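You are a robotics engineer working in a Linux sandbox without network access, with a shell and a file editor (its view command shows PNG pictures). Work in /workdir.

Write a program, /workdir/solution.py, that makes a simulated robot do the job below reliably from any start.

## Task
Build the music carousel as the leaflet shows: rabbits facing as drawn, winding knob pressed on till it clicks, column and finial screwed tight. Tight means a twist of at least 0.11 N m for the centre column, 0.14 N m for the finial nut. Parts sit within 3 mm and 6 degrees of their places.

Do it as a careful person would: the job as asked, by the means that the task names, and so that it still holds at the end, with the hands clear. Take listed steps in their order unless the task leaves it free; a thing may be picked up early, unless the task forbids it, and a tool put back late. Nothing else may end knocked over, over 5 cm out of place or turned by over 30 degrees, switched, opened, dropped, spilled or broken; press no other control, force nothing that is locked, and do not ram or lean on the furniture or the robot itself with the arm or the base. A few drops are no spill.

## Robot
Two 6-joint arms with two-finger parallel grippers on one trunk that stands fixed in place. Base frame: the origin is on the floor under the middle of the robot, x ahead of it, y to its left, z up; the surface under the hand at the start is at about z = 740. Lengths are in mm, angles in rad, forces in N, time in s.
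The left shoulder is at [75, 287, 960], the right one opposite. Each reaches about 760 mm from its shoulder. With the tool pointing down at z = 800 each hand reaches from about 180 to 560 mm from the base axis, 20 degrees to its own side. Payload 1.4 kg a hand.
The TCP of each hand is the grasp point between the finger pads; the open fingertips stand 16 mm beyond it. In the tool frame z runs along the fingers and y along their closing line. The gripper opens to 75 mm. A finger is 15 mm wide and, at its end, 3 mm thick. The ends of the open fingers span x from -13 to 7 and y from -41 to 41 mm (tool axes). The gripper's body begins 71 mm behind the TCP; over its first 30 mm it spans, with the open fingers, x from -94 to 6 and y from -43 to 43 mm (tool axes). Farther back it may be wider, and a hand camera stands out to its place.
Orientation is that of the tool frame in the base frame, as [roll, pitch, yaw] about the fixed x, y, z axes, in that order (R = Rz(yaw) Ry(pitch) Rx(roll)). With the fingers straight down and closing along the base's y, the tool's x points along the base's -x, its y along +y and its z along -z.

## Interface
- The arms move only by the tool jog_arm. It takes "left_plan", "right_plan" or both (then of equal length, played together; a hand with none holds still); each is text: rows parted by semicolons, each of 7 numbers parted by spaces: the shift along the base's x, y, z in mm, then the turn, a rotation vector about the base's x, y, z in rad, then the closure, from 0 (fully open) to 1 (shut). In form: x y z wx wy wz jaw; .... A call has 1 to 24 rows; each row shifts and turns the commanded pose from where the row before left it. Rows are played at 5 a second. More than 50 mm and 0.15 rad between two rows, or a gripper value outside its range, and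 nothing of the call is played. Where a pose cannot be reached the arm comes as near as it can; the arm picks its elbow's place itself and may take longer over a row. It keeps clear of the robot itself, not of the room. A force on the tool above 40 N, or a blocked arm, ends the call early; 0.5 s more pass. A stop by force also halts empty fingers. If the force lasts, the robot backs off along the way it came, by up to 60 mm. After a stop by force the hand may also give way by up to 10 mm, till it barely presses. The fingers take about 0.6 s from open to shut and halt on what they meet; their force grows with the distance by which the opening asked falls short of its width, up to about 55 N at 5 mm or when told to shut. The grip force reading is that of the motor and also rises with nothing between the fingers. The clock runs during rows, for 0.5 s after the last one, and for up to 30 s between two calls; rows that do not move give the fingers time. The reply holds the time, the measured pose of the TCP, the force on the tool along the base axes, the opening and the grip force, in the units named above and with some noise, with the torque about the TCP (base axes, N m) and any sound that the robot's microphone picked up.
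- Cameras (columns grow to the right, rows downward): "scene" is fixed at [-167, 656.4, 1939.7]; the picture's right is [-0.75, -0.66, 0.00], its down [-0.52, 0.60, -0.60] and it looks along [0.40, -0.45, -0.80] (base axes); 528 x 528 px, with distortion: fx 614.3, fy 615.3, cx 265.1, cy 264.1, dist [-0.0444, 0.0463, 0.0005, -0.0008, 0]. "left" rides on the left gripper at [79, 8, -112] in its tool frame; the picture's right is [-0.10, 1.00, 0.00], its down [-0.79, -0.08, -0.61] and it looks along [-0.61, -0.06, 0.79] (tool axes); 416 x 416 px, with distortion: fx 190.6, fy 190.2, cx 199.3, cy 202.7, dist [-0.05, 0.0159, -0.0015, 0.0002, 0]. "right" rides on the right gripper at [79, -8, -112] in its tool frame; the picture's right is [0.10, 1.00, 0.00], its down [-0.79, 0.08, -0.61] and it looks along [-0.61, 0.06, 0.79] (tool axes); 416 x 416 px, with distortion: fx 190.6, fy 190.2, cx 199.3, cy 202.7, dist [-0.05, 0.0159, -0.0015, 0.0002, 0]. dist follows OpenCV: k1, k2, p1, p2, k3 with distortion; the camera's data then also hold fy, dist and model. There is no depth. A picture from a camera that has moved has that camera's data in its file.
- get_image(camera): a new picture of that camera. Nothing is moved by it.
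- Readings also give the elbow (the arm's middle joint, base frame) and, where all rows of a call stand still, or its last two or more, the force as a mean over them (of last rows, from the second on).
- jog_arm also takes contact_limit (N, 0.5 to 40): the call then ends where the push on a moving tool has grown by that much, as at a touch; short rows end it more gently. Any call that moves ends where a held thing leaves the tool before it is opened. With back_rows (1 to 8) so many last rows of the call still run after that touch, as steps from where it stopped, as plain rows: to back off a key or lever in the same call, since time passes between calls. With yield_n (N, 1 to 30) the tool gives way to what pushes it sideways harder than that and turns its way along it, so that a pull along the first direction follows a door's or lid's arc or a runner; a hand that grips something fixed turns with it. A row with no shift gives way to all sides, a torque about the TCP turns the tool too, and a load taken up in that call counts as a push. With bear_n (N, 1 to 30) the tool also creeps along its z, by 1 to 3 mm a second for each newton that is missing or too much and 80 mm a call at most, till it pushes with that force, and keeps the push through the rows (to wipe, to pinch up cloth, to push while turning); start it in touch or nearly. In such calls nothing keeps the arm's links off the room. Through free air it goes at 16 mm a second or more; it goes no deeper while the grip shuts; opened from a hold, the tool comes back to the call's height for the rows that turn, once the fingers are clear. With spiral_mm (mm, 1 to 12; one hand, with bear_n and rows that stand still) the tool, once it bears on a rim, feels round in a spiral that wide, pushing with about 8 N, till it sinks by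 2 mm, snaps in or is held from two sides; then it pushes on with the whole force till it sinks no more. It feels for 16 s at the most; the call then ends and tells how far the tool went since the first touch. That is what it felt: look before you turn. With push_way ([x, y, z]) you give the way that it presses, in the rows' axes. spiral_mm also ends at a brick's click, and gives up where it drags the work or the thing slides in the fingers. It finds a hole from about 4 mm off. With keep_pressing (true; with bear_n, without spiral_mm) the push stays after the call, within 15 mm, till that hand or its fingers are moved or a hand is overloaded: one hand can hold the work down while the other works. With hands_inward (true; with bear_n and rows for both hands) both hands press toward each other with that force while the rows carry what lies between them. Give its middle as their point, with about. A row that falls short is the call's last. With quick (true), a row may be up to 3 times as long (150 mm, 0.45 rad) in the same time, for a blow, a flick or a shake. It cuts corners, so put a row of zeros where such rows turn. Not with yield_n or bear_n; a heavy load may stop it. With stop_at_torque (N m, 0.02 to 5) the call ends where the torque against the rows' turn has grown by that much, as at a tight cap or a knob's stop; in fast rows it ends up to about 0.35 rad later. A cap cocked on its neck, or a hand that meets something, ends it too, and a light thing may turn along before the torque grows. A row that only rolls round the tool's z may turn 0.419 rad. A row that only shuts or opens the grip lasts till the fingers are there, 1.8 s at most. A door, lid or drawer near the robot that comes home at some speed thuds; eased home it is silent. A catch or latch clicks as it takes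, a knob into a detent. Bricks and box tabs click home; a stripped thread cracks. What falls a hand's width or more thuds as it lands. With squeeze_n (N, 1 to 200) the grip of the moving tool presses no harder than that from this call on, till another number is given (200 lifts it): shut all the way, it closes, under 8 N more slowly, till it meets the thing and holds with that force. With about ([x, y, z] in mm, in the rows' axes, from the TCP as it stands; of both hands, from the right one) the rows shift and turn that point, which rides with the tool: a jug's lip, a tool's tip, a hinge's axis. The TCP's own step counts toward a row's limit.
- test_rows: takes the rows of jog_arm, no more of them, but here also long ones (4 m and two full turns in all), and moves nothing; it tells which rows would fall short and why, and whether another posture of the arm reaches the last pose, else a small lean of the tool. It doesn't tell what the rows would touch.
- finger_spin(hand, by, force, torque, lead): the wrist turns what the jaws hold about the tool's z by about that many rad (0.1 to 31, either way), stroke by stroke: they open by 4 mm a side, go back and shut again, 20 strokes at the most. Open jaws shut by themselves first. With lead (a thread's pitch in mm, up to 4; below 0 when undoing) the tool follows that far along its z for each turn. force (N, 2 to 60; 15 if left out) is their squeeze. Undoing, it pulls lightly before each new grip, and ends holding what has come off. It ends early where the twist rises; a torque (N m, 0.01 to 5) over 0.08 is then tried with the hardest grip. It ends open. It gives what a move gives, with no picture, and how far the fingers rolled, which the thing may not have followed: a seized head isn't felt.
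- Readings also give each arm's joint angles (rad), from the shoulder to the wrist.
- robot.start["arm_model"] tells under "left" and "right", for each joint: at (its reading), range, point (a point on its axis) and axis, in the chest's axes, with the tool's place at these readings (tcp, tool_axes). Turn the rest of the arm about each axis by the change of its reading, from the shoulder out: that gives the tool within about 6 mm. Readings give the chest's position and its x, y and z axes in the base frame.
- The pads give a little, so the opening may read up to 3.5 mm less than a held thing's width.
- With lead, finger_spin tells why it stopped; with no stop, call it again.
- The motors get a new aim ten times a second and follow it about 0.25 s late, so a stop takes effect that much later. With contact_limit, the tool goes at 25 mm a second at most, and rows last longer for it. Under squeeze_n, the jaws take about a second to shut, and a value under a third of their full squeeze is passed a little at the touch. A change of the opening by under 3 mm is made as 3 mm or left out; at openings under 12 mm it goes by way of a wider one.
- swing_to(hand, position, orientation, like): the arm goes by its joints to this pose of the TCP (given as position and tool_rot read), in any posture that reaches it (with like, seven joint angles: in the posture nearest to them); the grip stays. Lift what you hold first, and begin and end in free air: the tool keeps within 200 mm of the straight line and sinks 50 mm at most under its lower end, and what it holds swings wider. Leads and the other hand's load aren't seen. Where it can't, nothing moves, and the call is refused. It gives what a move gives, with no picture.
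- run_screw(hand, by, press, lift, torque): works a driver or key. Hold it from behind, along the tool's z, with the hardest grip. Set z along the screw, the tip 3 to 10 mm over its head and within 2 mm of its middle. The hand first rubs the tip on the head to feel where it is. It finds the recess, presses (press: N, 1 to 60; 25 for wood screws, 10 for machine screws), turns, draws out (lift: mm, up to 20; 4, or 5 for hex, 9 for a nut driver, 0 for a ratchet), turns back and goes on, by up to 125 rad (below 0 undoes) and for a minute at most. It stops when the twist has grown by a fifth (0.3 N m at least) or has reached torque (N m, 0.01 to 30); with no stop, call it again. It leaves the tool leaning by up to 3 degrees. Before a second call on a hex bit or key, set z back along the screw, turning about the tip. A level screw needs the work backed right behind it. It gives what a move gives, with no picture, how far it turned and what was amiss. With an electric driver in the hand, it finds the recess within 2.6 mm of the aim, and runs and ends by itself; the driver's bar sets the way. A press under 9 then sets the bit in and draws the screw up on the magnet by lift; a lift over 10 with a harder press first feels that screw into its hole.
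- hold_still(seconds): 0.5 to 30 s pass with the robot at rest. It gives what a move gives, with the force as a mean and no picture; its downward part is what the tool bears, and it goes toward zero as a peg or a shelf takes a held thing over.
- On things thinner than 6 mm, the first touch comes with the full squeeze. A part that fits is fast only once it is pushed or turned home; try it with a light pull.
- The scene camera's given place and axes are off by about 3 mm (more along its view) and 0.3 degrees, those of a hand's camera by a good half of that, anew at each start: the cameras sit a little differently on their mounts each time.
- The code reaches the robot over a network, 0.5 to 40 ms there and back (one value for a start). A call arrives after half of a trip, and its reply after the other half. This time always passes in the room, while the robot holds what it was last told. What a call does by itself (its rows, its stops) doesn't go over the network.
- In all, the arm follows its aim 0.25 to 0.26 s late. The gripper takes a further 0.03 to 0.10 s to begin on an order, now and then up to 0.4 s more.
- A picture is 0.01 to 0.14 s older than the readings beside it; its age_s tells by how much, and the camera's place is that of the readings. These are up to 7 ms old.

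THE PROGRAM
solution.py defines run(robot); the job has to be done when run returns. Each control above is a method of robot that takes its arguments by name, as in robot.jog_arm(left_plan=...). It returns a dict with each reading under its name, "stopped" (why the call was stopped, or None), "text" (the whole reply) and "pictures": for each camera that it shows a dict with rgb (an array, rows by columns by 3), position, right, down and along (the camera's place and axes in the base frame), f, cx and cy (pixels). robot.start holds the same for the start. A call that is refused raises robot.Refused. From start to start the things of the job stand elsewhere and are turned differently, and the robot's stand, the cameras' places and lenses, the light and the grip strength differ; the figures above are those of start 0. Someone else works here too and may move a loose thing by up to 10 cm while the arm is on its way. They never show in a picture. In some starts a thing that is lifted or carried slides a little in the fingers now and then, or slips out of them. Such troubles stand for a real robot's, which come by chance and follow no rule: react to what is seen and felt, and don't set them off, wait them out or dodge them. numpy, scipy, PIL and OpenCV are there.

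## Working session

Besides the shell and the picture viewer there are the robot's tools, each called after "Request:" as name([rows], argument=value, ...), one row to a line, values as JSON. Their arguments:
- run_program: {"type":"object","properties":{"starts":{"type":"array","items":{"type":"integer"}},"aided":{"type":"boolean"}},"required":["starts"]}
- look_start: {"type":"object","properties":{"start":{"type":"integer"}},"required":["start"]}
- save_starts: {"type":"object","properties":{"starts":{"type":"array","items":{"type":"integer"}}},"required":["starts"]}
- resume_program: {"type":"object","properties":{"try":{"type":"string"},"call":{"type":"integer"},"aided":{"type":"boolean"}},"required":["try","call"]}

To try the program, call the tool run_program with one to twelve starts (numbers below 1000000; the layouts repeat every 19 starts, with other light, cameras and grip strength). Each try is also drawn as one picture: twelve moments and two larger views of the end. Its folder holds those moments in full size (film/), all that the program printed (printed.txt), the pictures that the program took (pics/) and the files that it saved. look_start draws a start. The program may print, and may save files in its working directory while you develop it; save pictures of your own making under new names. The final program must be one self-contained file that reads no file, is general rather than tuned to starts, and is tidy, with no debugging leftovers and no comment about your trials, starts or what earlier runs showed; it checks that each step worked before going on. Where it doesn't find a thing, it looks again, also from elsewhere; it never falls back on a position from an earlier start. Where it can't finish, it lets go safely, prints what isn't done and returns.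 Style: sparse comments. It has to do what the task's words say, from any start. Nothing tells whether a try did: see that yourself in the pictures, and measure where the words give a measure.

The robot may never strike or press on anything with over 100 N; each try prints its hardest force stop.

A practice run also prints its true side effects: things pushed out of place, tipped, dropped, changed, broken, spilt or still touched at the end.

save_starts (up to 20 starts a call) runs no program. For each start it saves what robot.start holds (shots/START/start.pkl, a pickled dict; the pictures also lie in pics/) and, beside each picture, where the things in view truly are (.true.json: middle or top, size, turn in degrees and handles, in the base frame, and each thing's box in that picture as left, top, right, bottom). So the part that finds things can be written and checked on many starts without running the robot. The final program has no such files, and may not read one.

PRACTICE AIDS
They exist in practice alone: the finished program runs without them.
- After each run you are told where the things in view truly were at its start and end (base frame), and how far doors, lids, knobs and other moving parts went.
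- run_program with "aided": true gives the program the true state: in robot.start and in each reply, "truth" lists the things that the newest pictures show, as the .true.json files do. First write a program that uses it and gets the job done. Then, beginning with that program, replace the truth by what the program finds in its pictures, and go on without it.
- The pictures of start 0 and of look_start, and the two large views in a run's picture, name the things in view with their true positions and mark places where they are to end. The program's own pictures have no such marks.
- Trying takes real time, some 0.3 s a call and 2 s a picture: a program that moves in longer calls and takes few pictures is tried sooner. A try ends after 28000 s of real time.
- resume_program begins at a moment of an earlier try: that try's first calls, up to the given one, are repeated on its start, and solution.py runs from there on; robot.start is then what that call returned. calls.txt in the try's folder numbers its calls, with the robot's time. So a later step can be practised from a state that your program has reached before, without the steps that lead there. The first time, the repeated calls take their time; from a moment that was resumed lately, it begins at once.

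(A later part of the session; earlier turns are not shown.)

```bash
cd /workdir && cat dev/p6_find.py dev/p7_arm.py
```

```text
# ---------------------------------------------------------------- finding things

CELL = 4.0
GRID = np.stack(np.meshgrid(np.arange(100, 860, CELL), np.arange(-1050, 1050, CELL), indexing="ij"), -1)

# How a part may come to lean or lie when it has fallen.
TIPS = dict.fromkeys(("movement", "tree", "knob", "column", "pole", "finial"), [(0.4, 0), (np.pi / 2, 0)])
TIPS["rabbit"] = [(0.4, 0), (1.65, 0), (-1.65, 0), (0, 1.8), (0, -1.8)]


def tints(rgb):
    """Log red and log blue against green, and log brightness."""
    c = np.log(np.asarray(rgb, np.float32) + 6)
    return np.stack([c[..., 0] - c[..., 1], c[..., 2] - c[..., 1], c.mean(-1)], -1)


def materials(t):
    """How much each pixel looks like the table, a tray, the deck and the case."""
    kinds = ((PINE, (0.07, 0.1, 0.5)), (BLUE, (0.1, 0.13, 0.7)), (GREEN, (0.15, 0.2, 0.6)),
             (np.multiply(WALNUT, 0.8), (0.13, 0.2, 0.5)))
    return [np.exp(-0.5 * (((t - tints(c)) / width) ** 2).sum(-1) ** 2 / 4).astype(np.float32) for c, width in kinds]


def table_map(view, camera, height):
    """The materials that a picture shows over the grid, at a height above the table."""
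    P = apply(inv(camera), np.dstack([GRID, np.full(GRID.shape[:2], TABLE + height)]))
    uv = view.project(P)
    shown = view.inside(uv, 1) & (P[..., 2] > 0.6 * np.hypot(P[..., 0], P[..., 1]))
    t = tints(sample(view.rgb, uv))
    wood = shown & (GRID[..., 0] > 210) & (t[..., 0] - t[..., 1] > 0.33) & (t[..., 2] > np.median(t[shown, 2]) - 0.3)
    if wood.sum() < 200:
        return np.zeros((4, *shown.shape), np.float32)
    return np.array(materials(t - np.median(t[wood], 0) + tints(PINE))) * shown


def table_ends(cameras):
    """How far to each side the table is seen to reach. Beyond that there may be a wall."""
    shown = np.max([table_map(view, camera, 0).sum(0) for view, camera in cameras], 0)
    near = (GRID[:, 0, 0] > 220) & (GRID[:, 0, 0] < 560)
    ys = np.r_[0, GRID[0, :, 1][(shown[near] > 0.8).mean(0) > 0.3]]
    return {"left": ys.max(), "right": -ys.min()}


def locate(family, cameras):
    """The pose at which the case or a tray, with its load, best fits the pictures."""
    items = [(t.shape, at(z=TABLE) @ inv(family[0].pose()) @ t.pose()) for t in family]
    kinds = [t.kind for t in family]
    height, half = (8, 60) if kinds[0] != "case" else (45 if "deck" in kinds else 20, 34)
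    maps = np.mean([table_map(view, camera, height) for view, camera in cameras], 0)
    u = np.arange(-half, half + 1) * CELL
    X, Y = np.meshgrid(u, u, indexing="ij")
    rays = unit(np.c_[X.ravel(), Y.ravel(), np.full(X.size, -5000.0)])
    _, colour, who = trace(items, at(z=TABLE + 5000), rays)
    body = (who >= 0).reshape(X.shape).astype(np.uint8)
    near = cv2.dilate(body, np.ones((9, 9))) > 0
    drawn = np.array(materials(tints(colour).reshape(*X.shape, 3))) * near
    stencils = (2 * drawn - drawn.sum(0)).astype(np.float32)
    best = (-np.inf, None)
    for yaw in np.arange(-140, -39, 3.0):
        turn = cv2.getRotationMatrix2D((half, half), yaw, 1)
        fit = sum(cv2.matchTemplate(m, cv2.warpAffine(s, turn, X.shape), cv2.TM_CCORR) for m, s in zip(maps, stencils))
        i, j = np.unravel_index(fit.argmax(), fit.shape)
        if fit[i, j] > best[0]:
            best = fit[i, j], at(*GRID[i + half, j + half], TABLE, yaw * DEG)
    return best[1]


class Comparison:
    """A hand camera's picture held against how the known things would look without one of them."""
    WIDTH = np.array([0.14, 0.2, 0.5])
    SHADOW = np.array([0.6, 0.57, 0.53])

    def __init__(self, view, arm, part):
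        self.view, self.camera, self.kind, self.shape = view, arm.camera.pose(), part.kind, part.shape
        self.eye, *self.screens = (Thing(t.kind, None, t.pose(), t.shape) for t in (arm.camera, *arm.gripper))
        things = [thing for thing in arm.world.things if thing is not part] + self.screens
        self.uv = np.stack(np.meshgrid(*(np.arange(1, n - 1, 1.5) for n in view.size)), -1)
        self.rays = view.rays(self.uv.reshape(-1, 2))
        self.far, self.behind, who = trace([(t.shape, t.pose()) for t in things], self.camera, self.rays)
        self.hits = apply(self.camera, self.rays * self.far[:, None])
        on_table = (self.hits[:, 0] > 205) & ((self.hits[:, 0] < 660) | (who >= 0))
        plain = np.array([t.kind not in ("canopy", "finger", "palm") for t in things] + [True])[who]
        self.valid = (self.far < 500) & on_table & plain
        rgb = sample(view.rgb, self.uv).reshape(-1, 3) + 1
        self.glare = rgb[:, :2].min(1) > 240
        if self.valid.any():
            rgb *= np.median((self.behind / rgb)[self.valid], 0)
        for k in np.nonzero(np.bincount(who[self.valid] + 1) > 800)[0] - 1:
            self.behind[who == k] *= np.median((rgb / self.behind)[self.valid & (who == k)], 0)
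        self.tints = tints(rgb)
        self.unlike = self.distance(self.behind)

    def distance(self, colour, pixels=slice(None)):
        """How unlike a colour the pixels are, whether that is lit or lies in a shadow."""
        lit, dark = (np.linalg.norm((self.tints[pixels] - tints(colour * light)) / self.WIDTH, axis=1)
                     for light in (1, self.SHADOW))
        return np.minimum(lit, dark + 0.2)

    def evidence(self, T):
        """From -1 to 1 for each pixel that the part would cover at T: whether it looks like the part."""
        middle, radius = self.shape.ball
        o = apply(inv(self.camera) @ T, middle)
        i = np.nonzero(o @ o - (self.rays @ o) ** 2 < radius ** 2)[0]
        far, colour, who = trace([(self.shape, T)], self.camera, self.rays[i])
        shown = (who == 0) & (far < self.far[i]) & ~self.glare[i]
        i, colour = i[shown], colour[shown]
        like = np.minimum(self.distance(colour, i), self.distance(0.75 * colour + 0.25 * self.behind[i], i))
        return np.clip(np.minimum(self.unlike[i], 3) - like, -1, self.valid[i])

    def presence(self, T):
        evidence = self.evidence(T)
        return evidence.mean() if len(evidence) > 8 else 0.0

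    def mask(self):
        """The pixels that have one of the part's colours and that nothing known explains."""
        colours = {tuple(c[6:]) for c in self.shape.cones} | {tuple(c) for _, c in self.shape.hulls}
        like = np.min([self.distance(share * 0.85 * np.array(c) + (1 - share) * self.behind)
                       for c in colours for share in (1, 0.75)], 0)
        behind = self.behind.reshape(*self.uv.shape[:2], 3)
        unlike = np.min([self.distance(np.roll(behind, (i, j), (0, 1)).reshape(-1, 3))
                         for i in (-1, 0, 1) for j in (-1, 0, 1)], 0)
        mask = self.valid & (like < 2) & (unlike > like + 0.5)
        return cv2.morphologyEx(mask.reshape(behind.shape[:2]).astype(np.uint8), cv2.MORPH_OPEN, np.ones((2, 2)))

    def patches(self):
        """For each patch of the mask: the ray to it, the height behind it and its area."""
        count, labels = cv2.connectedComponents(cv2.dilate(self.mask(), np.ones((3, 3))))
        for k in range(1, count):
            i = np.nonzero(labels.ravel() == k)[0]
            area = ((1.5 * self.far[i] / self.view.f[0]) ** 2 * self.rays[i, 2] ** 3).sum()
            yield self.camera[:3, :3] @ unit(self.rays[i].mean(0)), np.percentile(self.hits[i, 2], 40), area

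    def resting(self, ray, floor, heading, tip):
        """The poses, with the part tipped over by a turn, in which it best explains a patch."""
        eye, (middle, radius) = self.camera[:3, 3], self.shape.ball
        guesses = []
        for yaw in np.arange(0, 360, 15) * DEG:
            R = rot([0, 0, heading + yaw]) @ rot([*tip, 0])
            centre = eye + ray * (floor - ((self.shape.outline - middle) @ R[2]).min() - eye[2]) / ray[2]
            T = pose(R, centre - R @ middle)
            guesses.append((self.evidence(T).sum() * (1 if any(tip) else 1 + 0.05 * np.cos(yaw)), T))
        ways = np.diag([radius, radius, 0, 0, 0, 1])[[0, 1, 5]]
        return [polished([self], T, middle, ways, (0.3, 0.15, 0.15, 0.07, 0.04))
                for _, T in sorted(guesses, key=lambda g: -g[0])[:3 if norm(tip) > 1 else 2]]

    def guesses(self, places):
        """Where the picture may show the part, the likeliest first: near one of the places, or on a patch."""
        ways = np.diag([15, 15, 0, 1, 1, 0])[[0, 1, 3, 4]]
        found = [polished([self], T, np.zeros(3), ways, (0.15, 0.1, 0.05, 0.03)) for T in places]
        for ray, floor, _ in sorted(self.patches(), key=lambda patch: -patch[2])[:3]:
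            for tip in [(0, 0)] + TIPS.get(self.kind, []):
                found += self.resting(ray, floor, yaw_of(places[0]), tip)
        return sorted((T for T in found if merit([self], T) > 8 and self.presence(T) > 0.25),
                      key=lambda T: -merit([self], T))


def merit(comparisons, T):
    return sum(comparison.evidence(T).sum() for comparison in comparisons)


def polished(comparisons, T, pivot, ways, steps):
    """T, nudged about a pivot along the ways for as long as that fits the pictures better."""
    for step in steps:
        centre = at(*apply(T, pivot))
        tries = [centre @ nudged(at(), sign * step * way) @ inv(centre) @ T for way in ways for sign in (-1, 1)]
        T = max([T] + tries, key=lambda U: merit(comparisons, U))
    return T


def alike(A, B, middle, within):
    """Whether two poses put a part in about the same place, pointing the same way."""
    return norm(apply(A, middle) - apply(B, middle)) < within and norm(gap(A, B)[3:]) < within / 20


def identify(world, part, comparisons, guesses):
    """Of the guesses, the pose that fits several pictures best, or None if the pictures don't bear it out."""
    (middle, radius), tried, results = part.shape.ball, [], []
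    for T in sorted(guesses, key=lambda T: -merit(comparisons, T)):
        if any(alike(T, U, middle, 10) for U in tried) or sum(lies(U) == lies(T) for U in tried) > 2 + 3 * lies(T):
            continue
        tried.append(T)
        T = polished(comparisons, T, middle, np.diag([radius, radius, radius, 1, 1, 1]), (0.15, 0.1, 0.1, 0.05, 0.05))
        for width in (1, 0.5):
            world.rest(part, T, width * spread(2.5, 2.5, 4, 5))
            fits = []
            for c in comparisons:
                world.observe(c.view, c.eye, [part], c.screens)
                fits.append((part.shown, part.seen))
            T = part.pose()
        scores = [min(seen, 0.7) + c.presence(T) for c, (shown, seen) in zip(comparisons, fits) if shown > 4]
        worth = merit(comparisons, T) + sum(3 * shown * (seen - 0.4) for shown, seen in fits)
        log("  guess", apply(T, middle).round(), round(lean(T) / DEG), round(yaw_of(T) / DEG), merit(comparisons, T), worth, np.array(scores), np.array(fits)[:, 1])
        sunk = apply(T, part.shape.outline)[:, 2].min() < TABLE - 5
        if len(scores) > 1 and sorted(scores)[-2] > 0.5 and np.mean(scores) > 0.58 and not sunk:
            results.append((worth * (1 if lies(T) else 1.1 + 0.08 * np.cos(gap(T, guesses[0])[5])), T))
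    return max(results, key=lambda result: result[0], default=(0, None))[1]


class Imprint:
    """How a held part looks from the hand's camera, which stays the same unless the part slides."""
    SLIDES = np.r_[0, np.arange(-5, 14.1, 0.5)]

    def __init__(self, view, camera, things, part):
        corners = np.clip(view.project(apply(inv(camera) @ part.pose(), part.shape.outline)), 8, view.size - 8)
        uv = np.stack(np.meshgrid(*map(np.arange, np.floor(corners.min(0)), corners.max(0) + 1)), -1)
        rays = view.rays(uv.reshape(-1, 2))
        far, _, who = trace([(t.shape, t.pose()) for t in things], camera, rays)
        inner = cv2.erode((who == things.index(part)).reshape(uv.shape[:2]).astype(np.uint8), np.ones((3, 3)))
        self.points = (rays * far[:, None])[inner.ravel() > 0]
        self.marks = self.texture(view, self.points)

    @staticmethod
    def texture(view, points):
        t = tints(view.rgb)
        t -= cv2.GaussianBlur(t, (1, 0), 0, sigmaY=2.5)
        return np.tanh(sample(t, view.project(points)) / (0.07, 0.125, 0.225))

    def slide(self, view, way):
        """How far the part has slid along a way, in the camera's axes, since the last picture."""
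        found = self.texture(view, self.points + self.SLIDES[:, None, None] * way)
        sizes = np.sqrt((found ** 2).sum((1, 2)) * (self.marks ** 2).sum()) + 1e-6
        misfit = 1.03 - (found * self.marks).sum((1, 2)) / sizes
        slide = self.SLIDES[misfit.argmin()]
        if abs(slide) < 1.5 or misfit[0] < 1.4 * misfit.min():
            return 0.0
        self.points = self.points + slide * way
        return slide


# ---------------------------------------------------------------- arms

FRICTION = np.array([1.5, 5, 3.5, 2, 2.3, 2]) / 1000
# The true joint angles differ from the readings by a fixed part, a wandering part, flex under weight and backlash.
FIXED, WANDER = np.array([20, 20, 20, 35, 35, 35]) / 1000, np.array([2, 2, 2, 4, 4, 4]) / 1000
FLEX, BACKLASH = np.array([0, 1, 1, 4, 4, 0]) / 1000, np.array([1.5, 0.3, 0.3, 1, 1.5, 1.5]) / 1000
PLAY = 0.0025
PADS = (0, 0, 10)


class Trouble(Exception):
    pass


class Arm:
    """An arm with its camera. Poses are true ones: the readings, corrected by what the pictures have shown."""
    ESTIMATES = ("errors",)

    def __init__(self, robot, world, hand):
        self.robot, self.world, self.hand, side = robot, world, hand, SIDE[hand]
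        self.errors = np.r_[np.zeros(18), PLAY, np.zeros(5)]
        world.enrol(self, np.r_[FIXED, WANDER, FLEX, BACKLASH])
        self.play, self.lead, self.travelled = np.zeros((3, 6))
        self.q, self.held, self.imprint, self.width, self.jaw = None, None, None, 0.0, 0.0
        self.touching = self.clicked = False
        self.fingers = [Thing("finger", self, at(), finger_shape(s, s != side)) for s in (-1, 1)]
        self.gripper = self.fingers + [Thing("palm", self, at(), palm_shape(side))]
        self.read(robot.start)
        self.command = forward(hand, self.q)
        self.mount = inv(self.command) @ View(robot.start["pictures"][hand]).given
        self.camera = world.enrol(Thing("camera", self, self.mount), spread(1.4, 1.4, 0.2, 0.2))

    def terms(self, q, play):
        return np.hstack([np.eye(6), np.eye(6), np.diag(weight_torques(self.hand, q)), -np.diag(play)])

    def angles(self):
        return self.q + self.basis @ self.errors

    def pose(self):
        return forward(self.hand, self.angles())

    def shift(self, d):
        self.errors = self.errors + d

    def twists(self, size):
        M = np.zeros((6, size))
        M[:, self.index] = jacobian(self.hand, self.angles(), np.zeros(3)) @ self.basis
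        return M

    def played(self, play, step):
        return np.clip(play + step / PLAY, -1, 1)

    def note(self, q):
        if self.q is not None:
            self.play = self.played(self.play, q - self.q)
            self.travelled = self.travelled + np.abs(q - self.q)
        self.q, self.basis = q, self.terms(q, self.play)

    def read(self, reply):
        self.reply, self.opening = reply, reply[self.hand + "_opening"]
        R = Rotation.from_euler("xyz", reply[self.hand + "_tool_rot"]).as_matrix()
        self.note(joints(self.hand, pose(R, reply[self.hand + "_position"])))
        for finger, side in zip(self.fingers, (-1, 1)):
            finger.local = at(0, side * self.opening / 2)
        self.clicked |= any(line.startswith("heard") and ("snap" in line or "click" in line)
                            for line in reply["text"].splitlines())

    def look(self, calibrate=False, ignored=None):
        view = View(self.robot.get_image(camera=self.hand)["pictures"][self.hand])
        self.note(joints(self.hand, view.given @ inv(self.mount)))
        keep = np.ones(24)
        keep[6:12] = np.exp(-norm(self.travelled) / 1.5 - 0.004)
        self.world.evolve(self, keep, np.r_[np.zeros(6), WANDER, np.zeros(12)] * np.sqrt(1 - keep ** 2))
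        self.errors, self.travelled = self.errors * keep, np.zeros(6)
        if self.held:
            down = unit(-self.pose()[2, :3] * [1, 0, 1])
            slide = self.imprint.slide(view, down @ self.mount[:3, :3])
            if slide:
                log("SLID", self.held.kind, slide)
                self.held.shift(np.r_[slide * down, 0, 0, 0])
                self.world.loosen(self.held, spread(0.2, 0.6, 0.5), PADS)
        if calibrate:
            self.world.observe(view, self.camera, self.gripper, self.gripper)
        self.world.observe(view, self.camera, [t for t in self.world.things if t is not ignored], self.gripper)
        return view

    def trim(self, excess):
        """Learns by how much the joints trail their command, unless the tool is held up by something."""
        miss = jacobian(self.hand, self.q)[:3] @ excess
        share = 0.1 if -unit(miss) @ self.force() > 3 else 1 if norm(miss) > 2 else 0.6
        self.command = forward(self.hand, joints(self.hand, self.command) - share * excess)

    def follow(self, path, rest=1, **options):
        """Plays a row for each set of true joint angles, leading each joint by its friction and by the load."""
        rows, before, play = [], self.q, self.play
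        lag = joints(self.hand, self.command) - self.lead - before
        excess = lag - np.clip(lag, -FRICTION, FRICTION)
        if path and not self.touching:
            self.trim(excess)
        lag -= excess
        for goal, load in path:
            moving = goal - before - self.terms(goal, play) @ self.errors
            play = self.played(play, moving * (1 + 3 * (np.abs(moving) > 0.001)))
            q = goal - self.terms(goal, play) @ self.errors
            lag, before = np.clip(lag + 2 * (q - before), -FRICTION, FRICTION), q
            self.lead = jacobian(self.hand, q).T @ load / STIFFNESS
            d = gap(forward(self.hand, np.clip(q + lag + self.lead, LOW - 0.07, HIGH + 0.07)), self.command)
            pieces = int(max(norm(d[:3]) / 49, norm(d[3:]) / 0.147)) + 1
            for _ in range(pieces):
                rows.append(np.r_[np.round(d[:3] / pieces, 1), np.round(d[3:] / pieces, 3)])
                self.command = nudged(self.command, rows[-1])
        return self.play_rows(rows + [np.zeros(6)] * rest, **options)

    def play_rows(self, rows, **options):
        """Whether the rows were played to their end, and not stopped by the twist."""
        cause = ""
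        for i in range(0, len(rows), 24):
            plan = ";".join(" ".join(f"{v:.3f}" for v in (*row, self.jaw)) for row in rows[i:i + 24])
            self.read(self.robot.jog_arm(**{self.hand + "_plan": plan}, **options))
            cause = self.reply["stopped"] or "out of reach" * ("out of reach" in self.reply["text"])
            if cause:
                self.command, self.lead = forward(self.hand, self.q), np.zeros(6)
                break
        if self.held and (self.opening < self.width / 2 or "left the tool" in cause):
            part, self.held = self.held, None
            self.world.put(part, None, part.pose(), np.zeros(6))
            raise Trouble(f"the {part.kind} has slipped out")
        if cause and "torque" not in cause:
            raise Trouble(f"the {self.hand} arm was stopped: {cause}")
        return not cause

    def solve(self, T, point):
        """Joint angles for T. A small step sideways is left to the wrist, as the first joint has backlash."""
        q, first = reach(self.hand, T, point), self.angles()[0]
        if abs(q[0] - first) < 0.004:
            J = jacobian(self.hand, q, apply(T, point)) * np.array([1, 1, 1, 8, 8, 8])[:, None]
            q += np.r_[1, -np.linalg.lstsq(J[:, 1:], J[:, 0], rcond=None)[0]] * (first - q[0])
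        return q

    def straight(self, start, T, pace, point=PADS, push=0.0):
        """A straight path at about pace mm a row, which ends pushing down with a force."""
        d = gap(T, start)
        count = int(max(norm(d[:3]), norm(d[3:]) * 250) / pace) + 1
        load = np.r_[0, 0, -push, np.cross(T[:3, :3] @ point, [0, 0, -push])]
        return [(self.solve(nudged(start, d * u), point), load * u) for u in np.arange(1, count + 1) / count]

    def arc(self, a, b):
        """A path between two sets of joint angles that starts and ends gently."""
        d = gap(forward(self.hand, b), forward(self.hand, a))
        count = int(max(norm(d[:3]) / 28, np.abs(b - a).max() / 0.085, norm(d[3:]) / 0.085)) + 2
        return [(a + (b - a) * u, np.zeros(6)) for u in (1 - np.cos(np.pi * np.arange(1, count + 1) / count)) / 2]

    def line(self, T, pace=12.0, point=PADS, push=0.0, rest=1):
        self.follow(self.straight(self.pose(), T, pace, point, push), rest)

    def relax(self):
        self.touching = False
        self.line(self.pose())

    def grip(self, opening, squeeze=25):
        self.jaw = float(np.clip(1 - opening / 75, 0, 1))
        self.follow([], 2, squeeze_n=squeeze)

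    def force(self):
        return np.array(self.reply[self.hand + "_contact_force"])

    def twist(self):
        """The mean torque about the vertical that the resting tool bears."""
        readings = []
        for _ in range(3):
            self.read(self.robot.hold_still(seconds=0.5))
            readings.append(self.reply[self.hand + "_moment"][2])
        return np.mean(readings)
```

```bash
cd /workdir && sed -n 1,400p dev/p8_job.py
```

```text
# ---------------------------------------------------------------- the job

# How a part is held: its width there, where the fingers close, how low their tips go, and how hard they press.
HOLDS = {
    "case": (8, (91, 0), 22, 25),
    "movement": (6, (0, 0), 34, 40), "large gear": (18.4, (0, 0), 5.5, 25), "small gear": (15.8, (0, 0), 5.5, 25),
    "deck": (25.7, SPINDLE, 12.3, 30), "tree": (22.6, (0, 0), 17, 25), "knob": (22.2, (0, 0), 4, 25),
    "turntable": (22, (0, 0), 8, 30), "column": (21.8, (0, 0), 50, 30), "rabbit": (10, (0, 0), 23, 35),
    "pole": (7.2, (0, 0), 50, 50), "canopy": (22.4, (0, 0), 25.5, 30), "finial": (20.6, (0, 0), 2.5, 30),
}
# How a part that lies on its side is held, best first: its width there, and how far along it.
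SIDE_HOLDS = {
    "movement": [(6, z) for z in (45, 36)], "tree": [(22.6, z) for z in (27, 22, 32)], "knob": [(22.2, 9)],
    "rabbit": [(10, 28), (24.2, 5), (10, 20), (24.2, 3.5)], "finial": [(20.6, 6)],
    "column": [(21.8, z) for z in (58, 66, 44, 28, 10)],
    "pole": [(7.2, z) for z in (54, 61, 44, 33, 20, 8)] + [(68, 34)],
}
# How far above its seat a part first meets it, and above which height it isn't down.
ENTRIES = {
    "movement": (4.6, 2.4), "large gear": (64, 4), "small gear": (14, 4), "deck": (50, 2.8), "tree": (8, 3.5),
    "knob": (12.5, 5), "turntable": (30, 3.5), "column": (8, 4), "rabbit": (7, 3), "pole": (10.4, 4),
    "canopy": (43, 3), "finial": (3, 1.8),
}
# Where a part is aimed, try after try: ahead, to the left and turned.
AIMS = ((0, 0, 0), (0, 0, 0), (1.3, 0, 1), (-1.3, 0, -1), (0, 1.2, -1), (0, -1.2, 1), (2.4, 0, 0), (-2.4, 0, 0))
DECK_EDGE = ((83, 63), (83, -63), (-83, -63), (-35, -65))
TIGHT = {"column": 0.11, "finial": 0.14}
FREE_TURNING = ("tree", "knob", "column", "pole", "finial")
SLIDE = np.array([1, 0.2, 3, 0.5 * DEG, 3 * DEG, 4 * DEG])
CREEP = np.array([0.15, 0.05, 0.15, 0.1 * DEG, 0.35 * DEG, 0.3 * DEG])
SWING = np.array([0.1, 0.05, 0.2, 0.1 * DEG, 1.5 * DEG, 0.3 * DEG])
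Way = namedtuple("Way", "cost arm hold width seat", defaults=(np.inf, None, None, None, None))


def hold_pose(x, y, floor, yaw, tilt):
    """The tool's pose in a part's frame, with the pads' ends on the line x, y and their lowest corner at floor."""
    R = tool_axes(yaw, tilt)
    low = (np.array([(FRONT, 0, 14), (2, 0, TIP), (-4, 0, TIP), (-19, 0, 0)]) @ R.T)[:, 2].min()
    return pose(R, [*((x, y) - (R @ [-1.5, 0, 10])[:2]), floor - low])


def opening_for(T, width):
    return min(width + (9 if lies(T) else 14), 75)


def opening_after(kind, width):
    """How far the fingers open to let go. A rabbit's nose and tail stand out over its base."""
    return width + (10 if kind != "rabbit" else 7 if width < 20 else 22)


def side_holds(kind, T):
    heading, lowest = np.arctan2(T[1, 2], T[0, 2]), apply(T, SHAPES[kind].outline)[:, 2].min()
    for rank, (width, place) in enumerate(SIDE_HOLDS[kind]):
        x, y, z = apply(T, [0, 0, place])
        rolls, depths = (0, -14, 14) if 20 < width < 30 else (0,), (7,)
        yaws = np.array([0, np.pi]) + (np.pi / 2 if width > 60 else 0)
        if kind == "rabbit":
            across = (at(yaw=-heading) @ T)[1:3, int(width < 20)]
            rolls, depths = [wrap(np.arctan2(across[1], across[0]), np.pi) / DEG], (4.5, 2)
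        for roll, depth, yaw, tilt in product(rolls, depths, yaws, (-38, -32, -15, 0, 14, 25, 34, 40)):
            hold = (inv(T) @ at(x, y, z, heading) @ pose(rot([roll * DEG, 0, 0]), np.zeros(3))
                    @ hold_pose(0, 0, -min(z - lowest - 1, depth, 7 - abs(roll) / 5), yaw, tilt * DEG))
            if abs(roll) < 30 and SHAPES[kind].distance(apply(hold, gripper_points(width + 4))).min() > 0:
                yield hold, width, (tilt / 30) ** 2 + (roll / 8) ** 2 + rank / 2 + (depths[0] - depth) / 2


def holds_for(kind, T):
    """The ways to hold a part that is at T: the tool's pose on it, the width between the fingers and a cost."""
    width, (x, y), floor, _ = HOLDS[kind]
    if kind == "case":
        return [(hold_pose(side * x, y, floor, np.pi / 2, tilt * DEG), width, (tilt / 15) ** 2 + (y / 50) ** 2)
                for side in (-1, 1) for y in (-40, -20, 0) for tilt in (0, 10, 20, 30)]
    if lies(T):
        return list(side_holds(kind, T))
    yaws, shifts = ((0, 180), (0, -5, 5)) if kind == "rabbit" else (range(0, 360, 15), (0,))
    return [(hold_pose(x + shift, y, floor, yaw * DEG, tilt * DEG), width, (tilt / 14) ** 2 + (shift / 8) ** 2)
            for yaw in yaws for shift in shifts for tilt in range(-28, 43, 7)]


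def turned(parent, local, step=30):
    """A seat, turned every way about its axis."""
    return [Thing("seat", parent, local @ at(yaw=turn * DEG)) for turn in range(0, 360, step)]


def heading_of(tool):
    return np.arctan2(-tool[1, 0], -tool[0, 0])


def base_of(arm):
    return np.array([60, -300 * SIDE[arm.hand], 0])


def strain(arm, T, lift):
    """How awkward it is for an arm to be at T and above it."""
    q = np.array([joints(arm.hand, above(T, h)) for h in (0, lift)])
    room = np.minimum(q - LOW, HIGH - q).min(0)
    if room.min() < 0.01:
        return np.inf
    return 12 * (np.maximum(0.37 - room, 0) ** 2).sum() + 0.35 * q[0, 5] ** 2 + q[0, 4] ** 2


class Job:
    def __init__(self, robot):
        self.robot, self.world = robot, World()
        self.arms = [Arm(robot, self.world, hand) for hand in SIDE]
        self.scene = self.world.enrol(Thing("camera", None, View(robot.start["pictures"]["scene"]).given),
                                      spread(3.5, 4, 0.3, 0.3))
        self.parts, self.bodies, self.known, self.origins = {}, [], [], {}
        self.ends = table_ends(self.first_views())
        for name in ("case", *LAYOUT):
            body = self.world.enrol(Thing(name, None, at(z=TABLE)), np.zeros(6))
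            self.bodies.append(body)
            for kind, x, y in LAYOUT.get(name, ()):
                part = self.world.enrol(Thing(kind, body, at(x, y, 5)), spread(0.4, yaw=0.5))
                self.parts.setdefault(kind, []).append(part)
        self.case = self.bodies[0]

    def first_views(self):
        return [(view, view.given) for view in map(View, self.robot.start["pictures"].values())]

    # -------- moving about

    def nearest(self, spot):
        return min(self.arms, key=lambda arm: norm((spot - base_of(arm))[:2]))

    def travel(self, arm, T, margin=18):
        """Goes to T over whatever stands between."""
        P, start = gripper_points(max(arm.opening, 75 * (1 - arm.jaw))), arm.pose()
        if arm.held:
            P = np.vstack([P, apply(arm.held.local, arm.held.shape.outline)])
        for height in np.arange(min(start[2, 3], T[2, 3]), 1060, 12):
            ends = [above(end, max(height - end[2, 3], 0)) for end in (start, T)]
            a, b = (reach(arm.hand, end, PADS) for end in ends)
            count = int(norm(start[:3, 3] - T[:3, 3]) / 20 + np.abs(a - b).max() / 0.3) + 2
            if all(self.world.clearance(apply(forward(arm.hand, a + (b - a) * u), P), [arm.held]) > margin
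                   for u in np.linspace(0, 1, count)):
                break
        up = arm.straight(start, ends[0], 20) if height > start[2, 3] + 1 else []
        down = arm.straight(ends[1], T, 16) if height > T[2, 3] + 1 else []
        arm.follow(up + arm.arc(a, b) + down)

    def park(self, arm):
        """Draws an arm in and turns it aside, but not past the table's end."""
        fits = [a for a in np.arange(0, 1.5, 0.05) if 285 * np.sin(a) + 48 * np.cos(a) < self.ends[arm.hand] - 340]
        heading = -SIDE[arm.hand] * max(fits, default=0)
        T = pose(tool_axes(heading, 0), base_of(arm) + [175 * np.cos(heading), 175 * np.sin(heading), 985])
        if norm(gap(T, arm.pose())[:3]) > 25:
            self.travel(arm, T)

    def open_wide(self, arm):
        while self.world.clearance(apply(arm.pose(), gripper_points(75))) < 10 and arm.pose()[2, 3] < 960:
            arm.line(above(arm.pose(), 30), 9)
        arm.jaw = 0.0

    def settle(self, arm, goal, point, within, pace=6.0):
        """Moves till a point of the tool lies where goal() wants it, going by the readings."""
        for _ in range(3):
            arm.line(goal(), pace, point)
            miss = apply(goal(), point) - apply(arm.pose(), point)
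            log("  settle", miss)
            if norm(miss * [1, 1, 0.4]) < within:
                break
        if norm(miss) > 12:
            raise Trouble(f"the {arm.hand} arm doesn't get to where it should")

    def align(self, arm, goal, point, within, tries=3):
        """The same, going by pictures."""
        for _ in range(tries):
            self.settle(arm, goal, point, 0.8 * within)
            self.look(arm)
            miss = apply(goal(), point) - apply(arm.pose(), point)
            log("align", miss)
            if norm(miss * [1, 1, 0.4]) < within:
                break

    # -------- seeing

    def look(self, arm, ignored=None):
        """Takes a picture, and follows what has been pushed aside or has slid in the fingers."""
        view = arm.look(ignored=ignored)
        sight = (view, arm.camera, arm.gripper)
        for body in self.bodies:
            shown, seen = self.world.matched(body)
            if body.parent is None and shown > 150 and seen < 0.45 * shown:
                log("poor", body.kind, shown, seen)
                if not self.world.recheck(*sight, body, spread(5, yaw=4), 1.4) and seen < 0.25 * shown:
                    self.world.recheck(*sight, body, spread(30, yaw=12), 2)
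        if arm.held and arm.held.seen < 0.4 and arm.held.kind != "pole":
            self.world.recheck(*sight, arm.held, SLIDE, 1.8, 0.55, PADS)
        return view

    def overview(self):
        for arm in self.arms:
            self.park(arm)
        return View(self.robot.get_image(camera="scene")["pictures"]["scene"])

    def survey(self):
        log("ends", self.ends)
        view = self.overview()
        for body in self.bodies:
            self.find(body, view, self.first_views())

    def fits(self, body, view, camera, screens, cameras, sigma):
        """Whether a picture bears out where the pictures of cameras put the case or a tray."""
        saved = self.world.save()
        self.world.put(body, None, locate(self.world.family(body), cameras), sigma)
        self.world.observe(view, camera, self.world.family(body), screens)
        shown, seen = self.world.matched(body)
        log("located", body.kind, body.local[:2, 3], yaw_of(body.local) / DEG, shown, seen)
        if seen > 0.55 * shown + 10:
            return True
        self.world.restore(saved)
        return False

    def find(self, body, view, others):
        """Finds the case or a tray in the scene camera's picture, or else looks for it with the hands."""
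        scene = [(view, self.scene.pose())]
        if (self.fits(body, view, self.scene, (), scene, spread(10, yaw=3))
                or self.fits(body, view, self.scene, (), scene + others, spread(20, yaw=7))):
            return
        guess = locate(self.world.family(body), scene + others)[:3, 3]
        for spot in (guess, *([500, y, TABLE] for y in (0, -300, 300, -600))):
            arm = self.nearest(spot)
            if abs(spot[1]) < self.ends[arm.hand] - 150:
                self.ready(arm, spot)
                self.travel(arm, self.viewpoint(arm, spot, 0, 0.3, 1000))
                view = arm.look()
                if self.fits(body, view, arm.camera, arm.gripper, [(view, arm.camera.pose())], spread(14, yaw=5)):
                    return
        raise Trouble(f"the {body.kind} can't be found")

    def viewpoint(self, arm, spot, turn=0.0, tilt=0.0, z=950):
        """A pose from which a spot shows between the fingers, from a side that is turned off the arm's way."""
        base = base_of(arm)
        heading = np.arctan2(*(spot - base)[1::-1]) + turn
        way = (spot - base)[:2] - 50 * np.array([np.cos(heading), np.sin(heading)])
        out = np.clip(norm(way), 190, 400)
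        tilt += np.clip((norm(way) - out) / 250, 0, 0.4)
        T = pose(tool_axes(heading, tilt), base + [*(out * unit(way)), z])
        while self.world.clearance(apply(T, gripper_points(75))) < 25:
            T = above(T, 10)
        return T

    def beside(self, arm, part):
        """A pose from which a part shows from another side than now."""
        T = above(arm.pose(), 15)
        pivot = at(*part.pose()[:3, 3])
        ways = [pivot @ at(yaw=turn) @ inv(pivot) @ T for turn in (-0.9, -0.6, 0.6, 0.9)] + [T]
        return min(ways, key=lambda U: min(strain(arm, U, 0), 50) + 20 * (U is T))

    def ready(self, arm, spot):
        """Clears the way for an arm. At its first use it views the kit from three sides, which shows its errors."""
        for other in self.arms:
            if other is not arm:
                self.park(other)
        if arm not in self.known:
            for turn, tilt, z in ((0, 0, 950), (0.5, 0.25, 930), (-0.5, 0.1, 910)):
                self.travel(arm, self.viewpoint(arm, spot, turn, tilt, z))
                arm.look(calibrate=True)
            self.known.append(arm)

    # -------- taking hold

    def choose(self, part, start, seats, rise):
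        """The arm, hold and seat that are easiest to reach at both ends and leave the gripper clear."""
        def crowding(T, hold, opening):
            P = gripper_points(opening)
            room = min(self.world.clearance(apply(above(T @ hold, h), P), [part]) for h in (3 * lies(T), 15))
            return 3 * max(4 - room, 0) + 0.05 * max(12 - room, 0) if room > 0.5 else np.inf

        def hidden(way):
            """How badly a pole's foot shows: behind something, or end on."""
            T, eye = way.seat.pose(), (way.hold @ way.arm.mount)[:3, 3]
            sight = apply(T, np.linspace(0, eye, 25)) + [0, 0, 12]
            return 2 * (self.world.clearance(sight, [part, way.seat.parent]) < 6) + 8 * (unit(eye)[2] > 0.94)
        best = Way()
        firsts = [Way(cost + strain(arm, start @ hold, 25 if lies(start) else 60), arm, hold, width)
                  for hold, width, cost in holds_for(part.kind, start) for arm in self.arms]
        for cost, arm, hold, width, _ in sorted(firsts, key=lambda way: way.cost):
            if cost >= best.cost:
                break
            ways = [Way(cost + 1.5 * strain(arm, seat.pose() @ hold, rise), arm, hold, width, seat) for seat in seats]
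            ways = sorted((way for way in ways if way.cost < best.cost), key=lambda way: way.cost)
            tight = crowding(start, hold, opening_for(start, width)) if ways else 0
            for way in ways:
                if way.cost + tight < best.cost:
                    end = crowding(way.seat.pose(), hold, max(opening_after(part.kind, width) - 4, width + 6))
                    total = way.cost + max(tight, end) + (hidden(way) if part.kind == "pole" else 0)
                    best = way._replace(cost=total) if total < best.cost else best
        return best

    def confirm(self, arm, part):
        """Checks that a part is where it's expected. It, or its tray, may have been pushed a little."""
        self.world.loosen(part, spread(1, yaw=1))
        view = self.look(arm)
        sight = (view, arm.camera, arm.gripper)
        log("seen", part.kind, part.seen, part.shown, Comparison(view, arm, part).presence(part.pose()))
        if part.seen < 0.4 and part.parent in self.bodies:
            self.world.recheck(*sight, part.parent, spread(8, yaw=3), 1.25)
        if part.seen < 0.4 and not self.world.recheck(*sight, part, spread(6, yaw=10), 1.6):
            if Comparison(view, arm, part).presence(part.pose()) < (0.3 if part.seen < 0.15 else 0):
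                raise Trouble(f"the {part.kind} isn't where it was")

    def take(self, part, way):
        _, arm, hold, width, _ = way

        def goal(height=0.0):
            return above(part.pose() @ hold, height)
        outline = apply(part.pose(), part.shape.outline) - goal()[:3, 3]
        clear = outline[np.hypot(*outline.T[:2]) < 50, 2].max() + TIP
        self.ready(arm, part.pose()[:3, 3])
        arm.jaw = 1 - opening_for(part.pose(), width) / 75
        self.travel(arm, goal(clear + 30))
        self.confirm(arm, part)
        if strain(arm, goal(), 10) == np.inf:
            raise Trouble(f"the {part.kind} is out of reach")
        self.settle(arm, lambda: goal(clear + 4), PADS, 3.5, 10)
        self.align(arm, lambda: goal(0.5), PADS, 1.4)
        arm.grip(0, HOLDS[part.kind][3])
        if abs(arm.opening - width + 1) > 3:
            raise Trouble(f"the {part.kind} isn't between the fingers")
        self.world.loosen(part, spread(0.7, tilt=1 if part.kind == "pole" else 0.2, yaw=1))
        arm.imprint = Imprint(arm.look(), arm.camera.pose(), self.world.things + arm.gripper, part)
        local, planned = inv(arm.pose()) @ part.pose(), inv(hold)
        log("grip", arm.opening, width, gap(local, planned) * [1, 1, 1, 57, 57, 57], part.seen)
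        local = pose(rot(gap(local, planned)[3:] * [0, 1, 0]) @ planned[:3, :3], local[:3, 3])
        local[1, 3] = planned[1, 3]
        self.origins[part] = Thing("seat", part.parent, part.local)
        self.world.put(part, arm, local, np.array([0.3, 0.2, 0.3, 0.5 * DEG, 0.8 * DEG, 1.0 * DEG]), PADS)
        arm.held, arm.width = part, arm.opening

    def release(self, arm, parent, local, sigma):
        arm.relax()
        part, arm.held = arm.held, None
        self.world.put(part, parent, local, sigma)
        arm.grip(opening_after(part.kind, arm.opening))

    def draw_case(self, case):
        """Slides the case, by a wall, to where the hands can stand upright over it."""
        T, trays = self.case.pose(), self.bodies[1:]
        outline = self.case.shape.outline[::3] * [1, 1, 0] + [0, 0, 8]

        def effort(p):
            far = [min(max(norm((tray.pose()[:3, 3] - base_of(arm))[:2]) - 450, 0) ** 2 / 4
                       + max(norm(p - base_of(arm)[:2]) - 385, 0) ** 2 for arm in self.arms) for tray in trays]
            return far[0] + 2 * far[1] + 3 * norm(p - T[:2, 3])
        spots = [np.array([x, y]) for x in np.arange(335, 470, 15) for y in T[1, 3] + np.arange(-120, 121, 10)]
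        for spot in sorted(spots, key=effort):
            if effort(spot) > effort(T[:2, 3]) - 1500:
                return
            if all(self.world.clearance(apply(at(*(spot + u * (T[:2, 3] - spot)), TABLE, yaw_of(T)), outline)
                                        + [0, 0, 2], [self.case]) > 9 for u in (0, 0.2, 0.4, 0.6)):
                break
        log("spot", spot)
        goal = Thing("seat", None, at(*spot, TABLE, yaw_of(T)))
        way = self.choose(self.case, T, [goal], 40)
        arm, hold = way.arm, way.hold
        if not arm:
            raise Trouble("the case is out of reach")
        self.take(self.case, way)
        arm.touching = True
        arm.line(goal.pose() @ hold, 12)
        beyond = np.clip(gap(goal.pose() @ hold, arm.pose())[:2], -25, 25)
        arm.line(at(*beyond) @ goal.pose() @ hold, 8)
        self.set_down_case(arm)
        arm.line(above(arm.pose(), 70), 14)
        self.look(arm)
        log("case", self.case.pose()[:3, 3], yaw_of(self.case.pose()) / DEG, self.case.seen)

    def set_down_case(self, arm):
        T = upright(self.case.pose())
        T[2, 3] = TABLE
        self.release(arm, None, T, spread(4, yaw=3))

    # -------- fitting a part

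    def unsettle(self, base):
        """Allows for the play of what takes a part. The turntable turns and rocks at a touch."""
        if base:
            self.world.loosen(base, spread(0.2, 0.1, 1, 1.8) if base.kind == "turntable" else spread(0.12, yaw=0.07))

    def carry(self, part, way, entry):
        _, arm, hold, _, seat = way
        log("way", part.kind, way.cost, arm.hand, *[np.r_[np.arcsin((T @ hold)[2, 0]) / -DEG, joints(arm.hand, T @ hold)].round(1)
                                                     for T in (part.pose(), seat.pose())])
        self.take(part, way)
        arm.line(above(arm.pose(), 22), 6)
        self.look(arm)
        log("held", part.seen, part.shown, gap(part.local, inv(hold)) * [1, 1, 1, 57, 57, 57], arm.opening)
        self.world.loosen(part, CREEP, PADS)
        self.unsettle(seat.parent)
        self.world.loosen(self.case, spread(0.5, yaw=0.3))
        self.travel(arm, above(seat.pose() @ inv(part.local), entry + 20))
        self.look(arm)
        log("held", part.seen, part.shown, gap(part.local, inv(hold)) * [1, 1, 1, 57, 57, 57], arm.opening)

    def insert(self, arm, seat, entry, down):
        """Lowers the held part into its seat. Where it catches, it is jiggled, or lifted and aimed anew.
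```

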